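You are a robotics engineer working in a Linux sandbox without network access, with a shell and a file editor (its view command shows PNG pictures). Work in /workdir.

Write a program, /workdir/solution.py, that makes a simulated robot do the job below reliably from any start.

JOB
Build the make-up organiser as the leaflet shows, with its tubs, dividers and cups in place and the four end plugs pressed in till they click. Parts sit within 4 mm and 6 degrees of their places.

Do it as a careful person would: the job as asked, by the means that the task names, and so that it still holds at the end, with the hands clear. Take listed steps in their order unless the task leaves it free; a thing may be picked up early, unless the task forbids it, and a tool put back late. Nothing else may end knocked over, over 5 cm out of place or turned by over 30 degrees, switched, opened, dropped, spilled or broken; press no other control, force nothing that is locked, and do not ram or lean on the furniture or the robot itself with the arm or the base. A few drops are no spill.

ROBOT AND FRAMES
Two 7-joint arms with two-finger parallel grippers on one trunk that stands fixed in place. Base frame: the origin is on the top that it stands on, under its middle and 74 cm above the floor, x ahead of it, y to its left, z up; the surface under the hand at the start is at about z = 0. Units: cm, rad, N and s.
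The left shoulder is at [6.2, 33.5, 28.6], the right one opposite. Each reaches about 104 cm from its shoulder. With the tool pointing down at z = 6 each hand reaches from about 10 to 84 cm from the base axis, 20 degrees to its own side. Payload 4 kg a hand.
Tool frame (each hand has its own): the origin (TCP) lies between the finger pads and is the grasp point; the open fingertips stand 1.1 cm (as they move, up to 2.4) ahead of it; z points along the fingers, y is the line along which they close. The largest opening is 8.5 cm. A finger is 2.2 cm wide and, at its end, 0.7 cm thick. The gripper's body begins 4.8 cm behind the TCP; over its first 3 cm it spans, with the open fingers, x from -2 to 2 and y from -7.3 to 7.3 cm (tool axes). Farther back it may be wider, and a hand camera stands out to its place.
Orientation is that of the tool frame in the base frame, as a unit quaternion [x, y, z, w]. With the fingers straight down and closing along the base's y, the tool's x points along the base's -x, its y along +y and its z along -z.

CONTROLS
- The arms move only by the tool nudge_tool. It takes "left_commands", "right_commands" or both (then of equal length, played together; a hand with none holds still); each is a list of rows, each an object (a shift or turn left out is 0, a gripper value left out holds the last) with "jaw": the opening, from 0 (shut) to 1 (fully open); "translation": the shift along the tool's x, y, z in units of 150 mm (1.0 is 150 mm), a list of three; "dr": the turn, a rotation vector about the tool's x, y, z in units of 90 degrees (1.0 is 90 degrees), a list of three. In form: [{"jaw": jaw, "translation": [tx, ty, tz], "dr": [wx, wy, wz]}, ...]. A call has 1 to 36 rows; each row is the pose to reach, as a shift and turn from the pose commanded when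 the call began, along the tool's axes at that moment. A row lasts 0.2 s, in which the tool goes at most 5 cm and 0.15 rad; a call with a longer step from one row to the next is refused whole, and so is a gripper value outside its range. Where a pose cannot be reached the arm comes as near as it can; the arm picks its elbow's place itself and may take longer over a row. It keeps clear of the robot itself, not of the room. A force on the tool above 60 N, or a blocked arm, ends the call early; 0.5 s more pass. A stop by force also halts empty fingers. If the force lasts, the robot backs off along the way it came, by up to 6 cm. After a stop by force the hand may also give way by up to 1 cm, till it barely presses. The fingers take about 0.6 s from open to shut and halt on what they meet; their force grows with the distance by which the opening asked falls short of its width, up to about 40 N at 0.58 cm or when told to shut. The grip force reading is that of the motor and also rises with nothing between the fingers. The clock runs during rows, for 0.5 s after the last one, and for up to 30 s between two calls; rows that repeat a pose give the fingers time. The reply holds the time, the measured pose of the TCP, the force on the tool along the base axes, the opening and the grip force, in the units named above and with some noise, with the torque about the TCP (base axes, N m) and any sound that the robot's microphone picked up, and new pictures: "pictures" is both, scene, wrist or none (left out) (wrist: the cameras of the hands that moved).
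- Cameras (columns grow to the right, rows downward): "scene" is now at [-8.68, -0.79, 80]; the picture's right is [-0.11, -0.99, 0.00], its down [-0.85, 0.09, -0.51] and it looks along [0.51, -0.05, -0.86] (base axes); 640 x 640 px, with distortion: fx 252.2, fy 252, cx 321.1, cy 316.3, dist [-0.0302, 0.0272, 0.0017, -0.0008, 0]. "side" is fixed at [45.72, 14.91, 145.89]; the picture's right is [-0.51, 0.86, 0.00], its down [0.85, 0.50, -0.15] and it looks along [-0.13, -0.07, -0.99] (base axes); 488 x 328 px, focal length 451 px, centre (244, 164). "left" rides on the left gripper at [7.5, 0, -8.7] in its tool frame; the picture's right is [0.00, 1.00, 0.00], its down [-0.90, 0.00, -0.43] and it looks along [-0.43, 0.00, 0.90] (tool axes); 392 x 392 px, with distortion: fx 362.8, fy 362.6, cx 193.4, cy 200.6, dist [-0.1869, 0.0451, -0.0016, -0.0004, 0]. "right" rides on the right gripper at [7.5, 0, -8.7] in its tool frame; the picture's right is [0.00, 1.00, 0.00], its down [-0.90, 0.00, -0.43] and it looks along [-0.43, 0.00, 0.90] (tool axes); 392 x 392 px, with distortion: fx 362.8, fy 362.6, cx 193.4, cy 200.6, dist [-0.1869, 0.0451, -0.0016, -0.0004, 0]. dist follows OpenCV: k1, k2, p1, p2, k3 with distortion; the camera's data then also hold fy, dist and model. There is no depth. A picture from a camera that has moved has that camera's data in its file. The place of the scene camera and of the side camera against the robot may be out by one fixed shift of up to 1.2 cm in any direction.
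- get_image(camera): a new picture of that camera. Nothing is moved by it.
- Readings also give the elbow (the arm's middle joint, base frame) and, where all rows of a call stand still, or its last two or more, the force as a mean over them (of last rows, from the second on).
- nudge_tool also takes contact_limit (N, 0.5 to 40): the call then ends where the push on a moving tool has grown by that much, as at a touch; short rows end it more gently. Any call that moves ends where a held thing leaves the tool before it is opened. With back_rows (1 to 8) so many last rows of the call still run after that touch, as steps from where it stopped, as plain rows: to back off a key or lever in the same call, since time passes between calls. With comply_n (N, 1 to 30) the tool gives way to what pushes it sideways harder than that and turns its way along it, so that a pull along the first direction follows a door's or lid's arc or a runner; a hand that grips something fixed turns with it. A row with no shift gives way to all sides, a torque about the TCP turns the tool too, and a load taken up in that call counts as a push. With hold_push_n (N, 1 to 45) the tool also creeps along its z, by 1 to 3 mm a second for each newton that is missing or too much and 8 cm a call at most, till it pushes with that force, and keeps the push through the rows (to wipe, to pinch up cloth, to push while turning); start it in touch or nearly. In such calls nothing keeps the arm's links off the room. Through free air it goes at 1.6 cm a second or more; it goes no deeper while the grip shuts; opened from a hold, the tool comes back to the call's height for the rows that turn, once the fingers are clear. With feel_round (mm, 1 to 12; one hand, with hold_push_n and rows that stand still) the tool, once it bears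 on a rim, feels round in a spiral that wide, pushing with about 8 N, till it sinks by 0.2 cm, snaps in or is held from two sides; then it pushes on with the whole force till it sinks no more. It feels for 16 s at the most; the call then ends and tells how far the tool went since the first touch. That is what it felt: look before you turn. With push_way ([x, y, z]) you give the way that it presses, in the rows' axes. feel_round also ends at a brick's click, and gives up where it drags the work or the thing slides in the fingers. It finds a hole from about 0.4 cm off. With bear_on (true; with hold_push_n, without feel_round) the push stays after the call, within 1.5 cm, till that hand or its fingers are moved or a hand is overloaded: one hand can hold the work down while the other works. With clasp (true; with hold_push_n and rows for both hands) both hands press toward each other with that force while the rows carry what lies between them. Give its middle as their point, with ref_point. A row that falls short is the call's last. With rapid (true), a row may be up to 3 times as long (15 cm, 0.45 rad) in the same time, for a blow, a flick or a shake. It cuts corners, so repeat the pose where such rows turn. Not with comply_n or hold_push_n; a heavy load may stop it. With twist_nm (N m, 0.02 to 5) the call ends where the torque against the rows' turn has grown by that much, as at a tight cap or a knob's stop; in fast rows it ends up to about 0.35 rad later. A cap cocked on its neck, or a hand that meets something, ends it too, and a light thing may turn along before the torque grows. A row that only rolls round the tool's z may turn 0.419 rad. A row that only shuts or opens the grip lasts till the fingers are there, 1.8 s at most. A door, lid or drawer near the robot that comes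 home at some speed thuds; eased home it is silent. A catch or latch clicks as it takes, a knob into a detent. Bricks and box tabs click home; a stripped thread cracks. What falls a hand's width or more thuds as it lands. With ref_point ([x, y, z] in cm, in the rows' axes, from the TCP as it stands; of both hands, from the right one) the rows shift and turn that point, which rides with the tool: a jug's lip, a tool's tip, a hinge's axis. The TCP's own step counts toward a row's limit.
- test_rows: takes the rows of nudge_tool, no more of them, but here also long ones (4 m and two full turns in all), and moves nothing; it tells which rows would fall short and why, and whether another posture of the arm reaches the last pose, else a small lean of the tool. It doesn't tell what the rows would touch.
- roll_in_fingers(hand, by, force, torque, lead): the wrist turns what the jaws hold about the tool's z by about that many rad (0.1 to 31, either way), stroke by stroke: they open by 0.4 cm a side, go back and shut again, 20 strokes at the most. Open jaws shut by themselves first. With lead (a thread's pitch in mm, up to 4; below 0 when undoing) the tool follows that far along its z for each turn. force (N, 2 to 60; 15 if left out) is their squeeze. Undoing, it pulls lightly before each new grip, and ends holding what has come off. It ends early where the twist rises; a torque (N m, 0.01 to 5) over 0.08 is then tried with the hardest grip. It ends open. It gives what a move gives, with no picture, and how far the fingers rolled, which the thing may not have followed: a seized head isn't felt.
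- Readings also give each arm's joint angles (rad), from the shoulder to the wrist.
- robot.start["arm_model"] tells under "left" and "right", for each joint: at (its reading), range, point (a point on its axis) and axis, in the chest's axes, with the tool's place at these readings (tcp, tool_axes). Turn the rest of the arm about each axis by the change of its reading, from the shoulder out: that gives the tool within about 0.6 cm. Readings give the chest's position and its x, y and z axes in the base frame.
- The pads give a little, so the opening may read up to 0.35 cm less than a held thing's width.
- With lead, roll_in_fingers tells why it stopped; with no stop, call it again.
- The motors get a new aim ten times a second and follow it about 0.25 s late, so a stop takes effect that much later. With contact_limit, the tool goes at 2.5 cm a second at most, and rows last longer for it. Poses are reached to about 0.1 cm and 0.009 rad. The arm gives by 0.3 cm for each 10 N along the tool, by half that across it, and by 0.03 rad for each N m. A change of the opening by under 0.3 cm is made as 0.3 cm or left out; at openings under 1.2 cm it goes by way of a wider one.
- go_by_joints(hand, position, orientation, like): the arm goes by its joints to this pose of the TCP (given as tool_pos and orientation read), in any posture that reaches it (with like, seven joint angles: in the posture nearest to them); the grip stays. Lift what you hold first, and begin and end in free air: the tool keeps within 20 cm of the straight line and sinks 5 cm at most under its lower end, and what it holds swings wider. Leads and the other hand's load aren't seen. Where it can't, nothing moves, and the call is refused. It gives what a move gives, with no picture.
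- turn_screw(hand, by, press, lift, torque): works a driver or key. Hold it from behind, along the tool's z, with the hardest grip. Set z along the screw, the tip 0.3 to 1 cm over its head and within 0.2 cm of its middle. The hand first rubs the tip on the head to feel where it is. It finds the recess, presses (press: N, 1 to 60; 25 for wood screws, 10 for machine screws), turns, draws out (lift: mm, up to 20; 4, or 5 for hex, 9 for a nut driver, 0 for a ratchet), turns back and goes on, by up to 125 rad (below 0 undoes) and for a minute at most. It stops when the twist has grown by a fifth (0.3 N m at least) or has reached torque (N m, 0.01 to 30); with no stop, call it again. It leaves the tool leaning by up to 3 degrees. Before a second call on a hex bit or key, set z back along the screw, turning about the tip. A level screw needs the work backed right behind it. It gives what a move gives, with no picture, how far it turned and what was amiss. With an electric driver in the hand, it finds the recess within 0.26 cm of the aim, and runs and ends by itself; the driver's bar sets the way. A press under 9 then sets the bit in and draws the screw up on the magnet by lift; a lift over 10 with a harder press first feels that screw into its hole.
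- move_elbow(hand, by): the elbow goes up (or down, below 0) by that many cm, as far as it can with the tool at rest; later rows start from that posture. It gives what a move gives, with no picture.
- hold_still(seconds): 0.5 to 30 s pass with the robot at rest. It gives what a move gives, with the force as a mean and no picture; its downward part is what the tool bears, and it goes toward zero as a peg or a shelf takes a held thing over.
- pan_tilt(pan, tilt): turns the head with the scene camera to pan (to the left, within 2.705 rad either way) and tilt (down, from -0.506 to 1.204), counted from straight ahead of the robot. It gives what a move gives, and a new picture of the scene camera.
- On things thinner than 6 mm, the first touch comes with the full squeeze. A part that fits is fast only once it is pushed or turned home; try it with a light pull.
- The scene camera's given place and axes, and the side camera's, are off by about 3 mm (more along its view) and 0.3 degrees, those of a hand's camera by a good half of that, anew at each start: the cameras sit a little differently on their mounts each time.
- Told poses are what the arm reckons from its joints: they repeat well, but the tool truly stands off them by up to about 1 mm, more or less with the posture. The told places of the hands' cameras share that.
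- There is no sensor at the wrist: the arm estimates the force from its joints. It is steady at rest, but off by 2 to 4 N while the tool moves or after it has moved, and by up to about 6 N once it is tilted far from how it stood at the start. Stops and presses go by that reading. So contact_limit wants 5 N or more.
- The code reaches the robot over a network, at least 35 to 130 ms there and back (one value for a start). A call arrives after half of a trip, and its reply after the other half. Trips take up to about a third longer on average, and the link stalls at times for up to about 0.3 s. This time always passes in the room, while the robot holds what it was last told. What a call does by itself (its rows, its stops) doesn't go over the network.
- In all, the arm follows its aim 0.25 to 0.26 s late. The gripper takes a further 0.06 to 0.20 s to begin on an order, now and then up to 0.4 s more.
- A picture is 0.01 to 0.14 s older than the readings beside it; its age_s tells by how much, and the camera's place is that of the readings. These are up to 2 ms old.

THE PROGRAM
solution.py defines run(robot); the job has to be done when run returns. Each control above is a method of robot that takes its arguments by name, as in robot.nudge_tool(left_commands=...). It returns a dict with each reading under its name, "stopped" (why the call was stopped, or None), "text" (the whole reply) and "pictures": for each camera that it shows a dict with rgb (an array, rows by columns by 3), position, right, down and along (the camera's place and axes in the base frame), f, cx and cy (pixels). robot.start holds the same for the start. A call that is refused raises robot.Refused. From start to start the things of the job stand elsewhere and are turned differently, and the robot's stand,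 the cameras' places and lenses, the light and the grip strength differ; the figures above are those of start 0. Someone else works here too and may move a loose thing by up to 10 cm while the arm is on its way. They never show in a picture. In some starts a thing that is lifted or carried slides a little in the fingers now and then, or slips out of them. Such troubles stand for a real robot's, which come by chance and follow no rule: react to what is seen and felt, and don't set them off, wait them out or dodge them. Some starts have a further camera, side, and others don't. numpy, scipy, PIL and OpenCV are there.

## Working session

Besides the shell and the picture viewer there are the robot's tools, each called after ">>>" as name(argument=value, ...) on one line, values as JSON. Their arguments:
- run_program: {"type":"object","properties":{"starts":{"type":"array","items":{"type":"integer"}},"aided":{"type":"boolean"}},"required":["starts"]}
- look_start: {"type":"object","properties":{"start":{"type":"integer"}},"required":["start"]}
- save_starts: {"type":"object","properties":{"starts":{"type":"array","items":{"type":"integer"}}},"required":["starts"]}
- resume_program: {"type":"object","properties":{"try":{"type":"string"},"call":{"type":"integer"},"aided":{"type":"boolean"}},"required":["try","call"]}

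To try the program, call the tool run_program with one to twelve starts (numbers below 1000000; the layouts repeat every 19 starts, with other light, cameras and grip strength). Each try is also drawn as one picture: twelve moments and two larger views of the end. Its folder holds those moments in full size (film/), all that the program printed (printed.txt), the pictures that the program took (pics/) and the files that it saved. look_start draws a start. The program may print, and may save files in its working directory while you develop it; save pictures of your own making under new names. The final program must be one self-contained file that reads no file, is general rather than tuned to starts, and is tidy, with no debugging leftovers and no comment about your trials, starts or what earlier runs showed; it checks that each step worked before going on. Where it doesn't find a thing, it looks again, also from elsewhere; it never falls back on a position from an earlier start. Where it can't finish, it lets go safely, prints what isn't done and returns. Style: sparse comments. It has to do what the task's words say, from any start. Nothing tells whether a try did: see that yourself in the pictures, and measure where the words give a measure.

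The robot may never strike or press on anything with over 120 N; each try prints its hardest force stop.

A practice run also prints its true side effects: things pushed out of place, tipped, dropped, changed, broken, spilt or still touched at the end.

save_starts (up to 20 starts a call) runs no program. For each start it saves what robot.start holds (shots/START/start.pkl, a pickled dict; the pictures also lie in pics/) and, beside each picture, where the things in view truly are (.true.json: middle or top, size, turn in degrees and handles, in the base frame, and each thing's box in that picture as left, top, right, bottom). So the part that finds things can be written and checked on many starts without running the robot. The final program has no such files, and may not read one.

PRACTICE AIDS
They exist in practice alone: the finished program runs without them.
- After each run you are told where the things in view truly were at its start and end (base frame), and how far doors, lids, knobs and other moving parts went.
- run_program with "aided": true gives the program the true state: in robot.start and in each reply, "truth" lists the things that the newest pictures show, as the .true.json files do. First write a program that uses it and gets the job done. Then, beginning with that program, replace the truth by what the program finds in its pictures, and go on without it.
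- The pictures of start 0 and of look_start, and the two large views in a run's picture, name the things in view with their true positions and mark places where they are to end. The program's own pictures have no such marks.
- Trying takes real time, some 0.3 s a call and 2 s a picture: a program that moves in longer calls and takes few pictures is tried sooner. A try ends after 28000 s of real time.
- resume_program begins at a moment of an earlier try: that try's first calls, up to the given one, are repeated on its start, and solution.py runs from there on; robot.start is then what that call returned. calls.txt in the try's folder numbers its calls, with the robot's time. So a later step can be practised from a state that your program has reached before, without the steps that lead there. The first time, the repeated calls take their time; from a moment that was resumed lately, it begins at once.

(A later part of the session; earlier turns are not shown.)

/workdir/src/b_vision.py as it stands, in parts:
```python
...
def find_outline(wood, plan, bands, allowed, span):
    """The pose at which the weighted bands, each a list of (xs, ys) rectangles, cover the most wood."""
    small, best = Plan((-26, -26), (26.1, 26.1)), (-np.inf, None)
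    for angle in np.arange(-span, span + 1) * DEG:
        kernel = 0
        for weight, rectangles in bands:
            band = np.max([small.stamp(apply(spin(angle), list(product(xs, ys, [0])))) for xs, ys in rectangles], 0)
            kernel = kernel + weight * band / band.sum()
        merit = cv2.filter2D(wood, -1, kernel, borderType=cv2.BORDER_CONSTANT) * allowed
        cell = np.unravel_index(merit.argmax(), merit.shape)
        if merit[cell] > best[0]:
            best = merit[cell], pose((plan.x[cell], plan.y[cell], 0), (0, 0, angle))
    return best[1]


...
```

```bash
cd /workdir && cat src/e_task.py; cat mk.py devtail.py
```

```text
# ---------------------------------------------------------------- the leaflet, and how parts are held

def pair(x, z):
    return [(x, 0, z), (-x, 0, z)]


def corners_at(z):
    return [(x, y, z) for x, y in SOCKETS]


# kind, what it goes on, its places there, how deep it enters
STEPS = [("tub", "base", pair(4.09, 0.8), 0.3),
         ("post", "base", corners_at(0.8), 1.8),
         ("grooved shelf", "base", [(0, 0, 7.9)], 1.4),
         ("divider", "grooved shelf", pair(3.4, 1.8), 1.6),
         ("post", "grooved shelf", corners_at(1.8), 1.6),
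         ("ringed shelf", "grooved shelf", [(0, 0, 8.9)], 1.4),
         ("plug", "ringed shelf", corners_at(2.2), 1.2),
         ("cup", "ringed shelf", pair(4.2, 1.8), 0.8)]

ALL_ROUND, ALONG_X, ALONG_Y = range(0, 360, 15), (0, 180), (90, 270)
RIM = (0.3, 1.45, [((0, s * 6.35, 3.4), ALONG_X) for s in SIGNS])
# width between the fingers, how far they reach below the top, and the points on the top with the tool's headings
HOLDS = {"post": (1.6, 2.8, [((0, 0, 8.5), ALL_ROUND)]),
         "plug": (2.5, 1.15, [((0, 0, 2.5), ALL_ROUND)]),
         "cup": (5.0, 2.6, [((0, 0, 6), ALL_ROUND)]),
         "tub": (0.25, 2.2, [((0, s * 4.37, 4), ALONG_X) for s in SIGNS] + [((s * 3.47, 0, 4), ALONG_Y) for s in SIGNS]),
         "divider": (0.36, 2.0, [((0, 0, 4.2), ALONG_Y)]),
         "grooved shelf": RIM, "ringed shelf": RIM}
TILTS = np.array([0, 15, -15, 25, -25, 35, -35]) * DEG
PLAY = 1.3


def grasps(kind):
    """Poses of the tool in the frame of an upright part, one list for each tilt."""
    width, depth, sites = HOLDS[kind]
    for tilt in TILTS:
        bite = (depth / 2 - 0.9 * abs(np.sin(tilt))) / np.cos(tilt)
        yield [raised(pointing(top, heading * DEG, tilt), -depth / 2) @ pose((0, 0, bite - fingertip(width)))
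               for top, headings in sites for heading in headings]


def turns(kind):
    """The turns about its upright axis after which a part looks the same."""
    return [spin(angle * DEG) for angle in (ALL_ROUND if kind in ROUND else ALONG_X)]


def strain(tools, arm, terrain, points):
    """Per tool pose, how awkward it is for the joints and how tight for the hand; inf where it won't do."""
    tools = np.array(tools)
    room = np.minimum(joint_room(tools, arm.side), joint_room(pose((0, 0, 8)) @ tools, arm.side))
    cost = np.where(room > 0, 2 * ramp(room, 0.4, 0) ** 2, np.inf)
    if (room > 0).any():
        lift = terrain.lift(tools[room > 0], points)
        cost[room > 0] += np.where(lift[0] > 0, np.inf, np.array([3, 1, 0.3]) @ ramp(lift[1:], 0, 2))
    return cost


class Seat:
    def __init__(self, kind, support, place, depth):
        self.kind, self.support, self.place, self.depth = kind, support, place, depth

    @property
    def pose(self):
        return self.support.pose @ pose(self.place)


# ---------------------------------------------------------------- the work

SURVEY = [(30, 44), (48, 45), (46, 26), (42, 8), (28, 8), (30, 26)]


class Builder:
    def __init__(self, robot):
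        self.arms = [Arm(robot, "left", 1), Arm(robot, "right", -1)]
        self.scene = Scene()

    def other(self, arm):
        return self.arms[arm is self.arms[0]]

    def terrain(self, arm, but=None):
        return self.scene.terrain(self.other(arm), but)

    def travel(self, arm, target, gap=None, look=False):
        other = self.other(arm)
        if distance(other.aim, other.home) > 1 and target is not arm.home:
            self.travel(other, other.home)
        path = route(arm.aim, target, arm.side, self.terrain(arm), arm.points(max(arm.gap, gap or 0)), bool(arm.load))
        if path is None:
            raise Trouble(f"the {arm.name} arm finds no free way")
        return arm.go(path, gap, look)

    def wake(self):
        for arm in self.arms:
            arm.move(raised(arm.aim, 37 - arm.aim[2, 3]))
        for arm in self.arms:
            arm.unwind(pointing((34, 33 * arm.side, 37), np.pi))
            arm.move(arm.home)

    def sweep(self):
        views = []
        for arm in self.arms:
            for x, y in SURVEY:
                T = pointing((x, (y - 3) * arm.side, 35), -arm.side * np.pi / 2, -25 * DEG)
                views.append(self.travel(arm, T, look=True))
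        return views

    def survey(self):
        views = self.sweep()
        for arm in self.arms:
            arm.camera.calibrate([view for view in views if view.camera is arm.camera])
        self.scene.learn_room(views)
        self.scene.discover(views)
        self.scene.set_bounds()

    def viewpoint(self, arm, tool, part):
        """A pose turned like the tool from which the camera sees the whole part."""
        size = np.ptp(part.shape.corners, axis=0).max()
        tilt = -np.arcsin(tool[2, 0])
        aside = np.clip(-tilt, (10 + 0.5 * size) * DEG, 26 * DEG)
        ray = tool[:3, :3] @ (-np.sin(aside), 0, np.cos(aside))
        start = pose(part.middle - apply(tool, MOUNT[:3, 3])) @ tool
        tools = np.array([pose(-reach * ray) @ start for reach in np.arange(14 + 0.7 * size, 45, 1.5)])
        points = arm.points(OPEN)
        good = (self.terrain(arm).lift(tools, points)[-1] < 0) & (joint_room(tools, arm.side) > 0) & (tools[:, 2, 3] > 12.5)
        return tools[good.argmax()] if good.any() else raised(tool, 12)

    def choose(self, kind, seats):
        """The easiest way to bring a loose part to one of the seats: arm, part, grasp, seat and the part's turn there."""
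        options = []
        points = hand_points(HOLDS[kind][0] + PLAY)
        for arm in self.arms:
            whole = self.terrain(arm)
            parts = [(part, self.terrain(arm, part)) for part in self.scene.loose if part.kind == kind]
            for tilt, group in zip(TILTS, grasps(kind)):
                picks = np.array([strain([part.pose @ G for G in group], arm, terrain, points)
                                  + 4 * ramp(-arm.side * part.middle[1], 0, 25) for part, terrain in parts])
                for seat in seats if np.isfinite(picks).any() else []:
                    for i in np.argsort(picks.min(0))[:1 if kind in ROUND else None]:
                        puts = strain([seat.pose @ turn @ group[i] for turn in turns(kind)], arm, whole, points)
                        cost = picks[:, i].min() + puts.min() + 3 * tilt ** 2 + 0.3 * (distance(arm.aim, arm.home) < 1)
                        options.append((cost, arm, parts[picks[:, i].argmin()][0], group[i], seat, turns(kind)[puts.argmin()]))
        cost, *job = min(options, key=lambda option: option[0], default=[np.inf])
        if cost == np.inf:
            raise Trouble(f"no {kind} can be brought to its place")
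        return job

    def locate(self, part, views, shift):
        """Measures where a loose part is."""
        T, score = settle(part.kind, part.pose, views, self.scene.cover(part), shift)
        self.note("locate", (T - part.pose)[:3, 3], T[:3, 3], round(score, 2))
        if score < 0.4:
            raise Trouble(f"the {part.kind} isn't where it was")
        part.pose = T

    def pick(self, arm, part, grasp):
        width, depth, _ = HOLDS[part.kind]
        views = [self.travel(arm, self.viewpoint(arm, part.pose @ grasp, part), OPEN, True)]
        self.locate(part, views, 0.9)
        views.append(self.travel(arm, raised(part.pose @ grasp, depth + 1.2), width + PLAY, True))
        self.locate(part, views, 0.4)
        if not arm.feel(part.pose @ grasp, 0.45, 8):
            raise Trouble(f"the fingers met something at the {part.kind}")
        arm.jaws(0)
        if abs(arm.gap - width + 0.15) > 0.35:
            raise Trouble(f"the fingers missed the {part.kind}")
        self.scene.loose.remove(part)
        arm.load, arm.grip = part, inverse(arm.at) @ part.pose
        arm.move(raised(arm.aim, 2.2), step=0.8)

    def check_grip(self, arm, view):
        """Measures how the part sits in the fingers."""
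        shape, guess = arm.load.shape, view.tool @ arm.grip
        frame = view.tool @ pose((0, 0, fingertip(arm.gap) - 0.8))
        T, support = fit(shape, guess, [view], (0.15, 0.15, 0.06, 0.015, 0.01, 0.015), (0, 1), frame)
        arm.grip = inverse(view.tool) @ T

    def check_stack(self, arm, view, support, shift):
        """Measures where the part to build on is."""
        shape, cover = Shape(), [(arm.load.shape, view.tool @ arm.grip)] if arm.load else []
        for part in self.scene.built:
            place = apply(inverse(support.pose), part.pose[:3, 3])
            if part is support or (part.kind == "post" and place[2] > 0):
                shape.include(part.shape, place)
            else:
                cover.append((part.shape, part.pose))
        guess = raised(support.pose, -self.scene.base.pose[2, 3])
        T, found = fit(shape, guess, [view], (shift, shift, 0.02, 0.001, 0.001, shift / 15), (0, 1, 5), cover=cover)
        self.scene.shift_built(T @ inverse(support.pose))

    def align(self, arm, seat, turn, shift):
        """Brings the part just over its seat, by what the camera sees of both; returns the tool's pose when seated."""
        for _ in range(3):
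            hover = raised(seat.pose @ turn @ inverse(arm.grip), seat.depth + 0.9)
            far = distance(arm.aim, hover) > 3
            view = self.travel(arm, hover, look=True) if far else arm.move(hover, look=True, step=0.6)
            self.check_grip(arm, view)
            if "shelf" not in seat.kind:
                self.check_stack(arm, view, seat.support, shift)
            target = seat.pose @ turn @ inverse(arm.grip)
            if distance(raised(target, seat.depth + 0.9), hover) < 0.35:
                break
        return target

    def place(self, arm, seat, turn):
        for attempt in range(4):
            target = self.align(arm, seat, turn, 0.25 if seat.kind == "tub" else 0.6)
            entry = raised(target, seat.depth + 0.4)
            arm.follow(between(arm.aim, entry, 0.25) + between(entry, raised(target, -0.5), 0.2), contact_limit=10)
            self.note("touch", (inverse(seat.pose) @ arm.at @ arm.grip)[:3, 3])
            arm.push(10)
            short = (inverse(seat.pose) @ arm.at @ arm.grip)[2, 3]
            self.note("pushed", (inverse(seat.pose) @ arm.at @ arm.grip)[:3, 3])
            if short < max(0.15, seat.depth - 0.45):
                return
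            if attempt >= 1 or seat.kind == "plug":
                arm.push(14, feel_round=3)
                short = (inverse(seat.pose) @ arm.at @ arm.grip)[2, 3]
                self.note("felt", (inverse(seat.pose) @ arm.at @ arm.grip)[:3, 3])
                if short < max(0.15, seat.depth - 0.45):
                    return
        raise Trouble(f"the {seat.kind} doesn't go into its place")

    def release(self, arm, seat):
        part, arm.load = arm.load, None
        arm.jaws(HOLDS[part.kind][0] + PLAY)
        part.pose = seat.pose
        self.scene.built.append(part)
        arm.move(raised(arm.aim, HOLDS[part.kind][1] + 1), step=1.2)
        self.inspect(arm, part, seat)
        return part

    def inspect(self, arm, part, seat):
        view = self.travel(arm, self.viewpoint(arm, arm.aim, part), OPEN, True)
        self.check_stack(arm, view, seat.support, 0.6)
        T, found = fit(part.shape, part.pose, [view], (0.15, 0.15, 0.8, 0.02, 0.02, 0.02), (2,), cover=self.scene.cover(part))
        self.note("seated", (inverse(seat.pose) @ T)[:3, 3], found)

    def press(self, arm, part):
        top = apply(part.pose, (0, 0, 2.5))
        tools = [pointing(top, heading * DEG, tilt) @ pose((-0.9 * np.sign(tilt), 0, -fingertip(0)))
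                 for tilt in TILTS for heading in ALL_ROUND]
        cost = strain([raised(T, 0.5) for T in tools], arm, self.terrain(arm, part), hand_points(0))
        cost += [6 * T[2, 0] ** 2 + 0.1 * np.linalg.norm(turn_of(inverse(arm.aim) @ T)) for T in tools]
        tool = tools[cost.argmin()]
        self.travel(arm, raised(tool, 2), 0)
        arm.feel(raised(tool, -0.5), 0.25, 6)
        for force in (10, 20, 30, 45):
            arm.push(force)
            self.note("press", force, (inverse(tool) @ arm.at)[:3, 3], self.arms[0].reply["text"].split("head pan")[1][28:] if arm is self.arms[0] else arm.reply["text"].split("head pan")[1][28:])
        arm.move(raised(arm.aim, 3), step=1)

    def open_seats(self, step):
        kind, on, places, depth = step
        support = next(part for part in self.scene.built if part.kind == on)
        seats = [Seat(kind, support, place, depth) for place in places]
        return [seat for seat in seats if all(distance(seat.pose, part.pose) > 0.5 for part in self.scene.built)]

    def build(self):
        for step in STEPS[self.step:]:
            while self.open_seats(step):
                self.fit_one(step)
            self.step += 1

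    def fit_one(self, step):
        arm, part, grasp, seat, turn = self.choose(step[0], self.open_seats(step))
        if part.kind == "tub" or "shelf" in part.kind:
            view = self.travel(arm, self.viewpoint(arm, seat.pose @ turn @ grasp, seat.support), OPEN, True)
            self.check_stack(arm, view, seat.support, 0.8)
        self.pick(arm, part, grasp)
        self.place(arm, seat, turn)
        self.release(arm, seat)
        if part.kind == "plug":
            self.press(arm, part)
            self.inspect(arm, part, seat)

    step = 0


def run(robot):
    builder = Builder(robot)
    builder.wake()
    builder.survey()
    builder.build()
"""mk.py [final] | [RUN CALL [experiment.py]]"""
import sys,glob,base64
src=''.join(open(f).read() for f in sorted(glob.glob('/workdir/src/*.py')))
if sys.argv[1:]!=['final']:
    res=None
    if sys.argv[1:]: res=(int(sys.argv[2]),base64.b64encode(open('/workdir/runs/%s/state%03d.bin'%(sys.argv[1],int(sys.argv[2])),'rb').read()).decode())
    src+=open('/workdir/devtail.py').read()+'\nRESUME = %r\n'%(res,)
    if sys.argv[3:]: src+=open(sys.argv[3]).read()
compile(src,'solution.py','exec')
open('/workdir/solution.py','w').write(src)


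# ================================================================ dev only
import pickle, time, base64, zlib, traceback, sys, io
np.set_printoptions(precision=2, suppress=True, linewidth=200)
class Dev:
    calls = 0; views = 0; log = open('log.txt', 'w'); t0 = time.time(); robot = None
def say(*a):
    print(*a, file=Dev.log, flush=True)
class Spy:
    def __init__(s, robot): s._r = robot; s.start = robot.start; s.Refused = robot.Refused
    def __getattr__(s, name):
        def f(**kw):
            Dev.calls += 1
            try: r = getattr(s._r, name)(**kw)
            except s._r.Refused as e:
                say('  #%d %s REFUSED %s' % (Dev.calls, name, e)); raise
            if name == 'get_image': return r
            h = kw.get('hand') or ('left' if 'left_commands' in kw else 'right')
            opts = {k: v for k, v in kw.items() if not k.endswith('commands') and k not in ('push_way', 'pictures', 'hand', 'position', 'orientation', 'like')}
            extra = {k: v for k, v in r.items() if not k.startswith('stopped in') and not k.startswith(('left', 'right', 'chest', 'head')) and k not in ('t', 'text', 'pictures', 'truth') and v}
            say('  #%d %.0f/%.0fs %s %s n%d %s at %s F %s gap %.2f %s' % (Dev.calls, r['t'], time.time() - Dev.t0, name[:5], h[0], len(kw.get(h + '_commands', [])), opts or '', np.array(r[h + '_tool_pos']), np.array(r[h + '_ft_force']).round(0), r[h + '_finger_gap'], extra or ''))
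            Dev.last = r
            return r
        return f
_view_init = View.__init__
def _vi(self, reply, hand, camera, *a):
    _view_init(self, reply, hand, camera, *a); self.n = Dev.calls
    p = dict(reply['pictures'][hand])
    pickle.dump((p, {k: v for k, v in reply.items() if k != 'pictures'}, hand, camera.mount, camera.cast), open('x%03d.pkl' % Dev.calls, 'wb'))
View.__init__ = _vi
_fit = fit
Dev.fits = []
def fit(shape, guess, views, spread, search=(), frame=None, cover=()):
    T, s = _fit(shape, guess, views, spread, search, frame, cover)
    who = sys._getframe(1).f_code.co_name
    if who not in ('settle', 'seat_by_fingers'):
        F = pose(apply(guess, shape.middle)) if frame is None else frame
        D = inverse(F) @ T @ inverse(guess) @ F
        say('    fit%d %s v%s d %s r %s s %.2f at %s' % (len(Dev.fits), who, [v.n for v in views], D[:3, 3], (turn_of(D) / DEG).round(1), s, T[:3, 3]))
        Dev.fits.append(([v.n for v in views], dict(shape.__dict__), guess, T, [(dict(c.__dict__), U) for c, U in cover or []]))
    return T, s
def _note(self, *a):
    say('   ', *a)
Builder.note = _note
class Pick(pickle.Pickler):
    def persistent_id(s, o):
        if isinstance(o, Spy): return 'robot'
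        if isinstance(o, type) and o.__name__ in globals() and globals()[o.__name__] is o and o.__name__ != 'Rotation': return 'class ' + o.__name__
        if isinstance(o, Shape):
            for k in SHAPES:
                if SHAPES[k] is o: return 'shape ' + k
        if isinstance(o, dict) and 'pictures' in o: return 'reply'
class Unpick(pickle.Unpickler):
    def persistent_load(s, i):
        return Dev.robot if i == 'robot' else Dev.robot.start if i == 'reply' else globals()[i[6:]] if i.startswith('class') else SHAPES[i[6:]]
def save_state(b):
    f = io.BytesIO(); Pick(f).dump(b); open('state%03d.bin' % Dev.calls, 'wb').write(zlib.compress(f.getvalue()))
_fit_one = Builder.fit_one
def _fo(self, step):
    save_state(self); say('== %s after call %d' % (step[0], Dev.calls)); return _fit_one(self, step)
Builder.fit_one = _fo
_choose = Builder.choose
def _ch(self, *a):
    job = _choose(self, *a); arm, part, G = job[:3]
    say('   job', arm.name, part.kind, part.pose[:3, 3], 'tilt %.0f' % (-np.arcsin(G[2, 0]) / DEG), 'seat', job[3].place); return job
Builder.choose = _ch
_discover = Scene.discover
def _di(self, *a):
    r = _discover(self, *a)
    say('   found', ' '.join('%s%d%s' % (p.kind[:3], 100 * p.score, p.middle.round(1)) for p in self.built[:1] + self.loose), 'DOUBT', ' '.join('%s%d%s' % (p.kind[:3], 100 * p.score, p.middle.round(1)) for p in r[:6])); return r
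Scene.discover = _di
_run = run
def run(robot):
    Dev.robot = Spy(robot); Dev.t0 = time.time()
    try:
        if RESUME:
            Dev.calls = RESUME[0]
            b = Unpick(io.BytesIO(zlib.decompress(base64.b64decode(RESUME[1])))).load()
            (globals().get('experiment') or Builder.build)(b)
        else:
            _run(Dev.robot)
    except Exception:
        say(traceback.format_exc()); print(traceback.format_exc()[-600:])
    pickle.dump(Dev.fits, open('fits.pkl', 'wb'))
    print('calls', Dev.calls, 'real %.0f s' % (time.time() - Dev.t0))
```

```bash
cd /workdir && sed -i 's|kernel = kernel + weight \* band / band.sum()|kernel = kernel + band / band.sum() * weight|' src/b_vision.py && cat t1.py dev.py lg.sh vf.py t3.py; ls runs shots | head -80
```

```text
from dev import *
ims=[]
for s in map(int,sys.argv[1:]):
    vs,cams=survey(s); tr=truth(s); sc=Scene(); t=time.time(); m=sc.learn_room(vs); db=sc.discover(vs)
    o='%d %.0fs leaf %s %s %.0f |'%(s,time.time()-t,m,sc.leaflet[:2,3],turn_of(sc.leaflet)[2]/DEG)
    for kind in STOCK:
        o+=' '+kind[:3]
        for p in sc.built+sc.loose:
            if p.kind!=kind: continue
            T=p.pose; e=[(distance(T,U),U) for k,U in tr if k==kind]; d,U=min(e,key=lambda x:x[0]) if e else (9,0)
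            o+=' %d'%(100*p.score)+('' if d<.25 else '%s'%(T-U)[:3,3].round(1) if d<1 else '@%.1f%s'%(T[2,3],'' if T[2,2]>.9 else 'L' if T[2,2]>-.5 else 'H'))
        if sc.missing(kind): o+=' MISSING%d'%sc.missing(kind)
    o+=' ?'+' '.join('%s%d%s'%(p.kind[:3],100*p.score,p.middle.round(0)) for p in db[:4])
    print(re.sub(r'\b0\.','.',o).replace('  ',' '),flush=True)
    pickle.dump(sc,open(f'v/scene{s}.pkl','wb'))
import glob,pickle,sys,time,json,re
exec(''.join(open(f).read() for f in sorted(glob.glob('/workdir/src/*.py'))))
from mont import mont
np.set_printoptions(precision=2,suppress=True,linewidth=200)
def rdir(s): return 'runs/005_start0' if s==0 else ('runs/006_start%d'%s if s<10 else 'runs/007_start%d'%s)
def loadviews(pat,cams=None):
    cams=cams or {'left':Camera(),'right':Camera()}; vs=[]
    for f in sorted(glob.glob(pat)):
        p,d,h=pickle.load(open(f,'rb'))[:3]; v=View({**d,'pictures':{h:p}},h,cams[h]); v.name=h; vs.append(v)
    return vs,cams
def survey(s):
    vs,cams=loadviews(rdir(s)+'/x*.pkl')
    for h in cams: cams[h].calibrate([v for v in vs if v.name==h])
    return vs,cams
def draw(v,items,Z=2,gamma=.7):
    im=cv2.resize((255*(v.rgb[...,::-1]/255)**gamma).astype(np.uint8),None,fx=Z,fy=Z,interpolation=cv2.INTER_CUBIC)
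    for k,(sh,T) in enumerate(items):
        px,n,_=outline(sh,T,v,[c for j,c in enumerate(items) if j!=k],np.eye(4))
        for a in px: cv2.circle(im,tuple(np.round((a+.5)*Z-.5).astype(int)),1,(0,255,0),-1)
    return im
NM={'rack base':'base','grooved shelf':'grooved shelf','ringed shelf':'ringed shelf','rack post':'post','little tub':'tub','brush cup':'cup','shelf divider':'divider'}
def truth(s):
    out=[]
    for t in json.load(open(f'shots/{s}/pics/000_scene.true.json'))['things'] if not os.path.exists(rdir(s)+'/start.pkl') else pickle.load(open(rdir(s)+'/start.pkl','rb'))['truth']:
        if t['name'] in NM: out.append((NM[t['name']],pose(np.array(t['centre'])-[0,0,t['size'][2]/2],(0,0,t['yaw']*DEG))))
    return out
import os
#!/bin/bash
# lg.sh RUN from to  (by call numbers)
awk -v a=$2 -v b=$3 '/^  #/{n=substr($1,2)+0} n>=a&&n<=b' /workdir/runs/$1/log.txt | sed -E 's/\{"(left|right) joints allow[^}]*\}//; s/, "(left|right) joints allow[^]]*\]//; s/the force on the tool changed by as much as was asked[^"]*/touch/; s/stopped in row/row/; s/ nudge//; s/.contact_limit.: /lim/; s/.stopped.: //; s/ \((left|right) hand\)//; s/\b0\./\./g; s/ +/ /g; s/\[ /[/g' | cut -c1-${4:-200}
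"""vf.py RUN fit numbers... : overlays"""
from dev import *
def lv(run,n):
    p,d,h,m,c=pickle.load(open(f'runs/{run}/x{n:03d}.pkl','rb')); cam=Camera(); cam.mount,cam.cast=m,c
    v=View({**d,'pictures':{h:p}},h,cam); v.n=n; v.d=d; return v
def mk(d):
    s=Shape(); s.__dict__.update(d); return s
def fits(run): return pickle.load(open(f'runs/{run}/fits.pkl','rb'))
if __name__=='__main__':
    run=sys.argv[1]; F=fits(run); ims=[]; lab=[]
    for a in sys.argv[2:]:
        if a[0]=='v': v=lv(run,int(a[1:])); ims.append(draw(v,[])); lab.append(a); continue
        vs,sh,g,T,cov=F[int(a)]; v=lv(run,vs[-1]); im=draw(v,[])
        for U,col in((T,(0,255,0)),):
            for q in outline(mk(sh),U,v,[(mk(c),W) for c,W in cov],np.eye(4))[0]: cv2.circle(im,tuple(np.round((q+.5)*2-.5).astype(int)),2,col,-1)
        ims.append(im); lab.append('fit%s v%d'%(a,vs[-1]))
    n=len(ims); mont(ims,min(n,2 if n<5 else 3),784 if n<3 else 620 if n<5 else 500,'v/o.png',lab)
from dev import *
class R:
    start={h+k:v for h in('left','right') for k,v in(('_tool_pos',[0,0,0]),('_orientation',[0,0,0,1]),('_finger_gap',8.5),('_ft_force',[0,0,0]))}
_route=route
def route2(A,B,side,terrain,points,floor):
    r=_route(A,B,side,terrain,points,floor)
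    if r is None:
        print("A",A[:3,3],joint_angles([A],side)[0],terrain.lift([A],points)[:,0],"\nB",B[:3,3],joint_angles([B],side)[0],terrain.lift([B],points)[:,0])
    return r
import dev; dev.route=route2
for s in map(int,sys.argv[1:]):
    b=Builder(R); b.scene=pickle.load(open(f'v/scene{s}.pkl','rb')); b.scene.set_bounds(); o=str(s); t=time.time()
    for a in b.arms: a.aim=a.home
    a=b.arms[0]
    def fake(path,gap=None,look=False,a=None):
        a.aim=path[-1]; a.gap=gap or a.gap; a.n=getattr(a,'n',0)+len(path)
    for a in b.arms: a.go=lambda p,g=None,l=False,a=a: fake(p,g,l,a)
    try:
      b.sweep()
      for step in STEPS:
        while b.open_seats(step):
            arm,part,G,seat,turn=b.choose(step[0],b.open_seats(step)); w=HOLDS[part.kind][0]
            o+=' %s%s%d'%(part.kind[:2],arm.name[0].upper(),round(-np.arcsin(G[2,0])/DEG))
            b.travel(arm,b.viewpoint(arm,part.pose@G,part),OPEN); b.travel(arm,raised(part.pose@G,3),w+PLAY)
            b.scene.loose.remove(part); arm.load,arm.grip=part,inverse(G); arm.gap=w
            T=seat.pose@turn@G; b.travel(arm,raised(T,seat.depth+.9))
            arm.load=None; part.pose=seat.pose; b.scene.built.append(part); arm.aim=raised(T,5)
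    except Trouble as e: o+=' !!'+str(e)
    print(o,'rows',sum(a.n for a in b.arms),'%.0fs'%(time.time()-t),flush=True)
runs:
002_start1
003_start0
004_start0
005_start0
006_start1
006_start2
006_start3
006_start4
006_start5
006_start6
006_start7
006_start8
006_start9
007_start10
007_start11
007_start12
007_start13
007_start14
007_start15
007_start16
007_start17
007_start18
008_start0
009_start0
010_start0

shots:
0
1
10
11
12
13
14
15
16
17
18
2
3
4
5
6
7
8
9
```

```bash
cd /workdir && export OMP_NUM_THREADS=1 OPENBLAS_NUM_THREADS=1; (python3 t1.py 0 1 2 3 4 5 6 7 8 9 > v/a.txt 2>&1 &  python3 t1.py 10 11 12 13 14 15 16 17 18 > v/b.txt 2>&1; wait); cat v/a.txt v/b.txt
```

```text
0 15s leaf None [55. -4.2] 0 | rin 75 bas 64 gro 63 tub 82 74 cup 74 73 div 68@.5 57 pos 73 72 71 70 70 69 67 66 plu 80@.5 77@.5 76@.5 68@.0 ?
1 14s leaf None [49.6 10.4] 0 | rin 79 bas 58[-.4 -. -. ] gro 59[-.2 -.2 -.1] tub 83 77[ .1 -.3 -. ] cup 72[-.4 -.3 . ] 70 div 64@.5 62[-.4 -.1 -. ] pos 73 72 71 69 69 69 68 66 plu 72@.5 68@-.0 61@.5 58@-.0 ?
2 13s leaf None [48.4 9.6] -3 | rin 79 bas 69 gro 67 tub 81 70[-.1 .3 -. ] cup 74 74 div 65@.5 59 pos 76 73 71 71 70 68 68 67 plu 82@.5 81@.5 76@-.0 75@.5 ?
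3 14s leaf None [50.  .2] 0 | rin 78 bas 67 gro 65 tub 80 76 cup 76 73 div 73 68@.4 pos 76 74 73 73 72 71 71 70 plu 81@.5 78@.0 78@.5 76@.5 ?
4 14s leaf None [50.  1.6] 0 | rin 77 bas 68 gro 64 tub 83 78[-.1 -.4 . ] cup 75 74 div 71 66@.5 pos 75 74 73 72 72 72 68 67 plu 80@.5 78@.5 77@.5 74@.5 ?
5 15s leaf None [55.2 5.6] -1 | rin 78 bas 66 gro 67 tub 80[ .3 -. -. ] 78[-.1 -.2 . ] cup 77[ .2 -.1 .1] 74 div 70[ .2 -.1 -. ] 65@.5 pos 75 75 73 73[ .2 -.1 -.1] 71 70 69 67 plu 84@.6 83@.5 81@.5 79@.5 ?
6 15s leaf None [45.  5.4] 0 | rin 80 bas 69 gro 64 tub 81 80 cup 74 71 div 59@.5 58 pos 75 72 70 70 69 68 68 67 plu 79@.5 75@.5 75@.0 75@.5 ?
7 20s leaf None [55.2 10.6] 0 | rin 79 bas 67 gro 61 tub 80 80 cup 76 72 div 60@.5 58 pos 74 72 72 71 70 68 68 64 plu 81@.5 79@.5 78@.5 MISSING1 ?plu32[34. -3. 1.] plu35[34. -3. 1.] plu34[34. -3. 1.] plu33[34. -4. 1.]
8 15s leaf None [45.2 -4.4] 0 | rin 77 bas 65 gro 63[ .1 .2 -.1] tub 77[ .1 .5 -. ] 76 cup 71 69 div 58@.4 56 pos 70 67 67 67 65[ .1 .2 -.1] 63[ .1 .3 -.1] 62[ .1 .3 -.1] MISSING1 plu 79@.5 73@.5 72@-.0 71@.4 ?pos46[24. 32. 5.]
9 14s leaf None [50.2 5.6] 0 | rin 78 bas 61 gro 61[ .2 .2 -.2] tub 84[.3 .1 . ] 78 cup 73 70 div 67@.6 58 pos 73 71 71 70 69 68 68 67 plu 76@.4 72@-.1 66@-.0 62@.5 ?
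10 14s leaf None [50.  .8] 0 | rin 76 bas 67 gro 63 tub 83 81 cup 73 71 div 65@.5 62 pos 71 70 70 68 68 67 65 63 plu 79@.5 79@.5 79@.5 75@.5 ?
11 14s leaf None [49. .] -1 | rin 77 bas 69 gro 66 tub 80 75[-.1 .3 -. ] cup 77 75 div 70@.5 60 pos 74 73 71 71 71 70 70 69 plu 82@.5 80@.5 79@.5 78@.5 ?
12 14s leaf None [49.2 8.8] -1 | rin 79 bas 67 gro 66 tub 81 78 cup 72 72 div 63 61@.5 pos 72 72 71 70 70 69 69 67 plu 82@.5 79@.5 78@.5 74@.5 ?
13 14s leaf None [55.2 4.8] 0 | rin 77 bas 62 gro 64 tub 79 77 cup 75 71 div 59@.4 58 pos 72 71 71 70 70 69 69 68 plu 74@-.1 72@-.0 72@.5 71@-.0 ?
14 15s leaf None [55.  5.4] 0 | rin 74 bas 63 gro 64 tub 81 78 cup 75 71 div 63 57@.5 pos 73 72 72 71 71 71 71 69 plu 84@.5 75@.5 73@.5 72@-.0 ?
15 15s leaf None [50. 10.6] 0 | rin 79 bas 65 gro 62 tub 82 80 cup 77 73 div 67 64@.4 pos 81 75 73 72 71 71 69 68 plu 78@.5 78@.5 78@.0 77@.5 ?
16 15s leaf None [55. -4.2] 0 | rin 78 bas 66 gro 60 tub 83 79 cup 76 75 div 69 68@.5 pos 76 73 73 72 72 71 70 69 plu 82@.5 82@.5 82@.5 80@.5 ?
17 14s leaf None [49.8 10.6] 0 | rin 77 bas 70 gro 64 tub 81 73 cup 75 74 div 68 65@.5 pos 73 73 73 73 71 71 69 68 plu 83@.5 83@.5 82@.5 78@.5 ?
18 15s leaf None [50.  5.4] 0 | rin 78 bas 65 gro 62 tub 81 81[-.1 -.4 -. ] cup 78 70 div 66 62@.4 pos 75 75 73 71 71 70 69 69 plu 81@.5 79@.5 76@.4 72@-.1 ?
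```

```bash
cd /workdir && python3 mk.py
```

```text
(no output)
```

>>> run_program(starts=[0,1,2], aided=true)

```text
start 0: the program ran to its end; ended at 387 s after 113 calls; force stops 0; side effects: none; picture: runs/011_start0/film.png
truly, at the start (base frame, cm): rack base middle [31.6, -8.3, 1.3], turned 10.0 degrees; grooved shelf middle [51.6, 29.5, 2.0], turned -8.0 degrees; ringed shelf middle [45.4, -40.7, 2.2], turned -94.0 degrees; rack post middle [27.5, 22.1, 4.8], turned -90.0 degrees; rack post middle [27.5, 26.9, 4.8], turned -90.0 degrees; rack post middle [33.1, 22.2, 4.8], turned -90.0 degrees; rack post middle [33.1, 27.0, 4.8], turned -90.0 degrees; little tub middle [30.2, 33.6, 2.5], turned -90.0 degrees; brush cup middle [47.9, 10.3, 3.5], turned -90.0 degrees; shelf divider middle [30.3, 16.4, 2.6], turned -90.0 degrees; rack post middle [27.3, -35.2, 4.8], turned -93.0 degrees; rack post middle [27.0, -40.0, 4.8], turned -93.0 degrees; rack post middle [32.9, -35.5, 4.8], turned -93.0 degrees; rack post middle [32.6, -40.3, 4.8], turned -93.0 degrees; little tub middle [29.4, -46.8, 2.5], turned -94.0 degrees; brush cup middle [48.3, -24.5, 3.5], turned -94.0 degrees
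truly, at the end (base frame, cm): rack base middle [30.4, -8.4, 1.3], turned 7.0 degrees; grooved shelf middle [51.0, 28.7, 2.0], turned -12.0 degrees; ringed shelf middle [45.4, -40.7, 2.2], turned -94.0 degrees; rack post middle [20.0, -4.5, 5.1], turned -67.0 degrees; rack post middle [21.3, -15.0, 5.1], turned -82.0 degrees; rack post middle [39.4, -1.9, 5.1], turned -82.0 degrees; rack post middle [40.8, -12.4, 5.1], turned -83.0 degrees; little tub middle [26.2, -9.0, 2.8], turned -173.0 degrees; brush cup middle [47.9, 10.3, 3.5], turned -90.0 degrees; shelf divider middle [30.3, 16.4, 2.6], turned -90.0 degrees; rack post middle [27.3, -35.2, 4.8], turned -93.0 degrees; rack post middle [27.0, -40.0, 4.8], turned -93.0 degrees; rack post middle [32.9, -35.5, 4.8], turned -93.0 degrees; rack post middle [32.6, -40.3, 4.8], turned -93.0 degrees; little tub middle [34.4, -7.9, 2.8], turned 7.0 degrees; brush cup middle [48.3, -24.5, 3.5], turned -94.0 degrees
 1031, in travel
    return arm.go(path, gap, look)
           ~~~~~~^^^^^^^^^^^^^^^^^
  File "solution.py", line 809, in go
    if not self.follow(path, gap, look):
           ~~~~~~~~~~~^^^^^^^^^^^^^^^^^
  File "solution.py", line 803, in follow
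    if not self.call(part, gap, **options, **({"pictures": "wrist"} if look and not path else {})):
           ~~~~~~~~~^^^^^^^^^^^^^^^^^^^^^^^^^^^^^^^^^^^^^^^^^^^^^^^^^^^^^^^^^^^^^^^^^^^^^^^^^^^^^^
  File "solution.py", line 792, in call
    raise Trouble("the part slipped out of the fingers")
<run_path>.Trouble: the part slipped out of the fingers

calls 113 real 501 s

start 1: the program ran to its end; ended at 646 s after 196 calls; force stops 0; side effects: none; picture: runs/011_start1/film.png
truly, at the start (base frame, cm): rack base middle [40.4, 9.2, 1.3], turned -84.0 degrees; grooved shelf middle [40.7, 46.5, 2.2], turned -90.0 degrees; ringed shelf middle [40.7, -25.5, 2.2], turned -90.0 degrees; rack post middle [23.2, 42.3, 4.8], turned -90.0 degrees; rack post middle [23.2, 47.1, 4.8], turned -90.0 degrees; rack post middle [28.8, 42.3, 4.8], turned -90.0 degrees; rack post middle [28.8, 47.1, 4.8], turned -90.0 degrees; little tub middle [26.0, 53.7, 2.5], turned -90.0 degrees; brush cup middle [45.2, 29.4, 3.5], turned 176.0 degrees; shelf divider middle [26.0, 36.5, 2.6], turned -90.0 degrees; rack post middle [23.2, -21.3, 4.8], turned -90.0 degrees; rack post middle [23.2, -26.1, 4.8], turned -90.0 degrees; rack post middle [28.8, -21.3, 4.8], turned -90.0 degrees; rack post middle [28.8, -26.1, 4.8], turned -90.0 degrees; little tub middle [26.0, -32.7, 2.5], turned -90.0 degrees; brush cup middle [43.5, -9.3, 3.5], turned -90.0 degrees
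truly, at the end (base frame, cm): rack base middle [40.4, 9.2, 1.3], turned -85.0 degrees; grooved shelf middle [40.4, 9.2, 9.6], turned -84.0 degrees; ringed shelf middle [40.4, 9.2, 18.5], turned 95.0 degrees; rack post middle [46.6, -0.1, 5.1], turned 93.0 degrees; rack post middle [36.1, -1.1, 5.1], turned 110.0 degrees; rack post middle [44.7, 19.5, 5.1], turned 140.0 degrees; rack post middle [34.2, 18.4, 5.1], turned 127.0 degrees; little tub middle [40.9, 5.1, 2.8], turned 96.0 degrees; brush cup middle [45.2, 29.4, 3.5], turned 176.0 degrees; shelf divider middle [40.1, 12.6, 11.8], turned -84.0 degrees; rack post middle [36.1, -1.1, 13.9], turned 156.0 degrees; rack post middle [46.6, 0.0, 13.9], turned 6.0 degrees; rack post middle [34.2, 18.5, 13.9], turned 141.0 degrees; rack post middle [44.8, 19.5, 13.9], turned 65.0 degrees; little tub middle [40.0, 13.3, 2.8], turned 95.0 degrees; brush cup middle [43.5, -9.3, 3.5], turned -90.0 degrees
"solution.py", line 1285, in _fo
    save_state(self); say('== %s after call %d' % (step[0], Dev.calls)); return _fit_one(self, step)
                                                                                ~~~~~~~~^^^^^^^^^^^^
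  File "solution.py", line 1210, in fit_one
    self.pick(arm, part, grasp)
    ~~~~~~~~~^^^^^^^^^^^^^^^^^^
  File "solution.py", line 1101, in pick
    self.locate(part, views, 0.4)
    ~~~~~~~~~~~^^^^^^^^^^^^^^^^^^
  File "solution.py", line 1093, in locate
    raise Trouble(f"the {part.kind} isn't where it was")
<run_path>.Trouble: the plug isn't where it was

calls 196 real 826 s

start 2: the program ran to its end; ended at 183 s after 42 calls; force stops 0; side effects: mr tub0 is still touched; picture: runs/011_start2/film.png
truly, at the start (base frame, cm): rack base middle [29.7, 9.1, 1.3], turned 32.0 degrees; grooved shelf middle [42.3, 55.1, 2.0], turned 171.0 degrees; ringed shelf middle [44.0, -29.3, 2.0], turned 41.0 degrees; rack post middle [20.0, 42.6, 4.8], turned -91.0 degrees; rack post middle [20.0, 47.4, 4.8], turned -91.0 degrees; rack post middle [25.6, 42.6, 4.8], turned -91.0 degrees; rack post middle [25.6, 47.4, 4.8], turned -91.0 degrees; little tub middle [22.9, 54.0, 2.5], turned -91.0 degrees; brush cup middle [41.8, 30.2, 3.5], turned 120.0 degrees; shelf divider middle [22.7, 36.8, 2.6], turned -91.0 degrees; rack post middle [18.9, -21.0, 4.8], turned -91.0 degrees; rack post middle [18.8, -25.8, 4.8], turned -91.0 degrees; rack post middle [24.5, -21.1, 4.8], turned -91.0 degrees; rack post middle [24.4, -25.9, 4.8], turned -91.0 degrees; little tub middle [21.5, -32.5, 2.5], turned -91.0 degrees; brush cup middle [40.7, -12.0, 3.5], turned 77.0 degrees
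truly, at the end (base frame, cm): rack base middle [29.5, 9.1, 1.3], turned 35.0 degrees; grooved shelf middle [42.3, 55.1, 2.0], turned 171.0 degrees; ringed shelf middle [44.0, -29.3, 2.0], turned 41.0 degrees; rack post middle [20.0, 42.6, 4.8], turned -91.0 degrees; rack post middle [20.0, 47.4, 4.8], turned -91.0 degrees; rack post middle [25.6, 42.6, 4.8], turned -91.0 degrees; rack post middle [25.6, 47.4, 4.8], turned -91.0 degrees; little tub middle [32.9, 11.5, 2.9], turned -144.0 degrees; brush cup middle [41.8, 30.2, 3.5], turned 120.0 degrees; shelf divider middle [22.7, 36.8, 2.6], turned -91.0 degrees; rack post middle [18.9, -21.0, 4.8], turned -91.0 degrees; rack post middle [18.8, -25.8, 4.8], turned -91.0 degrees; rack post middle [24.5, -21.1, 4.8], turned -91.0 degrees; rack post middle [24.4, -25.9, 4.8], turned -91.0 degrees; little tub middle [21.5, -32.5, 2.5], turned -91.0 degrees; brush cup middle [40.7, -12.0, 3.5], turned 77.0 degrees
^
  File "solution.py", line 1202, in build
    self.fit_one(step)
    ~~~~~~~~~~~~^^^^^^
  File "solution.py", line 1285, in _fo
    save_state(self); say('== %s after call %d' % (step[0], Dev.calls)); return _fit_one(self, step)
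                                                                                ~~~~~~~~^^^^^^^^^^^^
  File "solution.py", line 1211, in fit_one
    self.place(arm, seat, turn)
    ~~~~~~~~~~^^^^^^^^^^^^^^^^^
  File "solution.py", line 1162, in place
    raise Trouble(f"the {seat.kind} doesn't go into its place")
<run_path>.Trouble: the tub doesn't go into its place

calls 42 real 252 s
```

```bash
cd /workdir; ls -la --time-style=full-iso runs/011_start*/log.txt runs/011_start*/x005.pkl runs/011_start*/film.png; ./lg.sh 011_start2 15 45 220
```

```text
-rw-r--r-- 1 agent agent 1098809 1970-01-01 00:00:00.000000000 +0000 runs/011_start0/film.png
-rw-r--r-- 1 agent agent   19157 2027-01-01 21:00:15.240172647 +0000 runs/011_start0/log.txt
-rw-r--r-- 1 agent agent 1209551 1970-01-01 00:00:00.000000000 +0000 runs/011_start1/film.png
-rw-r--r-- 1 agent agent   29058 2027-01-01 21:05:41.636184577 +0000 runs/011_start1/log.txt
-rw-r--r-- 1 agent agent 1166200 1970-01-01 00:00:00.000000000 +0000 runs/011_start2/film.png
-rw-r--r-- 1 agent agent    7239 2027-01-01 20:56:06.469965539 +0000 runs/011_start2/log.txt
 #15 54/48s r n10 at [48.02 -42.05 34.92] F [1. 1. -.] gap 8.51 
 #16 57/50s r n11 at [46.02 -23.02 34.95] F [-. -. .] gap 8.51 
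 #17 60/53s r n10 at [42.05 -5.02 34.91] F [1. 1. .] gap 8.51 
 #18 62/55s r n9 at [28.1 -4.99 34.91] F [2. . .] gap 8.51 
 #19 65/57s r n10 at [30. -22.99 34.97] F [. 1. .] gap 8.51 
 found bas64[29.7 9. 1.3] rin79[44. -29.5 1.9] gro63[42.4 55.1 1.9] tub81[22.9 54. 2.5] tub80[21.5 -32.6 2.5] cup73[41.8 30.2 3.5] cup72[40.7 -12.1 3.5] div67[21.9 -15.4 2.6] div54[22.8 36.8 2.5] plu82[29.9 -9.3 1.7] plu
== tub after call 19
 job left tub [22.94 53.96 .5 ] tilt 15 seat (4.09, 0, .8)
 #20 86/98s r n24 at [27.93 -42.01 36.97] F [1. 2. -2.] gap 8.51 
 #21 90/102s l n19 at [33.89 2.32 18.57] F [-1. -. -1.] gap 8.51 
 fit0 check_stack v[21] d [-.07 .01 -.01] r [-. -. -.2] s .80 at [29.67 9.02 -.01]
 #22 96/107s l n22 at [23.51 54.02 13.59] F [-1. -1. -1.] gap 8.51 
 locate [-.13 .04 -.02] [22.81 54. .48] .76
 #23 99/111s l n8 at [23.26 57.47 8.13] F [-2. 1. -.] gap 1.57 
 locate [.02 -.02 .04] [22.83 53.98 .52] .76
 #24 101/114s l n10 {lim8} at [23.26 57.5 4.83] F [-2. -1. -.] gap 1.57 
 #25 103/116s l n3 at [23.26 57.5 4.84] F [-2. -2. -.] gap .28 
 #26 104/119s l n4 at [23.31 57.55 6.98] F [-2. -2. -2.] gap .28 
 #27 112/130s l n36 at [36.29 12.69 6.25] F [-2. -. -.] gap .28 
 fit1 check_grip v[27] d [.23 -.12 .01] r [-.3 .2 -.3] s .53 at [33.32 11.07 1.85]
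 fit2 check_stack v[27] d [-.07 -.01 -. ] r [-. . .2] s .72 at [29.61 9.01 -. ]
 #28 114/133s l n11 {lim10} at [36.18 12.81 5.85] F [-. -. -1.] gap .28 {"row 8: touch"}
 touch [.11 -.12 .65]
 #29 116/136s l n5 {'hold_push_n': 10} at [36.2 12.8 5.81] F [-1. 1. 11.] gap .28 
 pushed [.12 -.1 .61]
 #30 118/139s l n4 at [36.05 12.81 5.9 ] F [3. -. -2.] gap .31 
 fit3 check_grip v[30] d [.01 .07 -.02] r [.1 .7 -.1] s .52 at [33.07 11.11 1.5 ]
 fit4 check_stack v[30] d [-.06 .02 -. ] r [-. . .2] s .71 at [29.55 9.03 -. ]
 #31 119/142s l n9 {lim10} at [35.98 12.88 5.85] F [1. -2. .] gap .28 {"row 6: touch"}
 touch [-.04 -.02 .66]
 #32 121/145s l n5 {'hold_push_n': 10} at [36. 12.89 5.8 ] F [-. 1. 9.] gap .31 
 pushed [-.01 -.02 .6 ]
 #33 138/174s l n5 {'hold_push_n': 14, 'feel_round': 3} at [35.82 13.06 5.73] F [-4. -6. 5.] gap .31 {'the left tool went since the first touch': [-.16, .17, -.05]}
 felt [-.12 .37 .58]
 #34 139/177s l n4 at [36.01 13.21 6.02] F [-4. . -2.] gap .28 
 fit5 check_grip v[34] d [.01 -.04 .07] r [.3 -.9 .5] s .62 at [32.96 11.65 1.56]
 fit6 check_stack v[34] d [-.28 .16 . ] r [. -. .6] s .61 at [29.27 9.19 . ]
 #35 141/180s l n4 at [35.86 13.09 6.52] F [-2. -1. -2.] gap .28 
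 fit7 check_grip v[35] d [-. .02 -.01] r [-.2 -.2 -.2] s .64 at [32.9 11.41 2.04]
 fit8 check_stack v[35] d [-.02 .26 . ] r [-. . -1.] s .75 at [29.25 9.45 . ]
 #36 143/183s l n11 {lim10} at [35.95 13.26 5.86] F [-3. -1. .] gap .28 {"row 8: touch"}
 touch [.19 -.12 .59]
 #37 144/186s l n5 {'hold_push_n': 10} at [35.95 13.22 5.82] F [-2. -. 9.] gap .28 
 pushed [.18 -.11 .55]
 #38 161/214s l n5 {'hold_push_n': 14, 'feel_round': 3} at [36.01 13.27 5.73] F [-1. -2. 6.] gap .31 {'the left tool went since the first touch': [.08, .04, -.09]}
 felt [.24 -.19 .47]
 #39 163/217s l n4 at [35.72 13.35 6.1 ] F [. 2. -1.] gap .28 
 fit9 check_grip v[39] d [-.03 -.07 .03] r [.3 -1.3 -. ] s .53 at [32.79 11.78 1.58]
 fit10 check_stack v[39] d [-.05 .1 -. ] r [-. . .3] s .73 at [29.2 9.55 -. ]
 #40 165/220s l n11 {lim10} at [35.69 13.46 5.86] F [1. 1. 1.] gap .31 {"row 6: touch"}
 touch [.14 -.02 .56]
 #41 166/223s l n5 {'hold_push_n': 10} at [35.76 13.42 5.78] F [3. 3. 10.] gap .31 
 pushed [.16 -.07 .49]
 #42 183/252s l n5 {'hold_push_n': 14, 'feel_round': 3} at [35.94 13.29 5.74] F [. -6. 7.] gap .28 {'the left tool went since the first touch': [.2, -.15, -.05]}
 felt [.23 -.5 .46]
Traceback (most recent call last):
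 File "solution.py", line 1306, in run
 _run(Dev.robot)
 ~~~~^^^^^^^^^^^
 File "solution.py", line 1224, in run
 builder.build()
 ~~~~~~~~~~~~~^^
 File "solution.py", line 1202, in build
 self.fit_one(step)
 ~~~~~~~~~~~~^^^^^^
 File "solution.py", line 1285, in _fo
 save_state(self); say('== %s after call %d' % (step[0], Dev.calls)); return _fit_one(self, step)
 ~~~~~~~~^^^^^^^^^^^^
 File "solution.py", line 1211, in fit_one
 self.place(arm, seat, turn)
 ~~~~~~~~~~^^^^^^^^^^^^^^^^^
 File "solution.py", line 1162, in place
 raise Trouble(f"the {seat.kind} doesn't go into its place")
<run_path>.Trouble: the tub doesn't go into its place
ls: cannot access 'runs/011_start*/x005.pkl': No such file or directory
```

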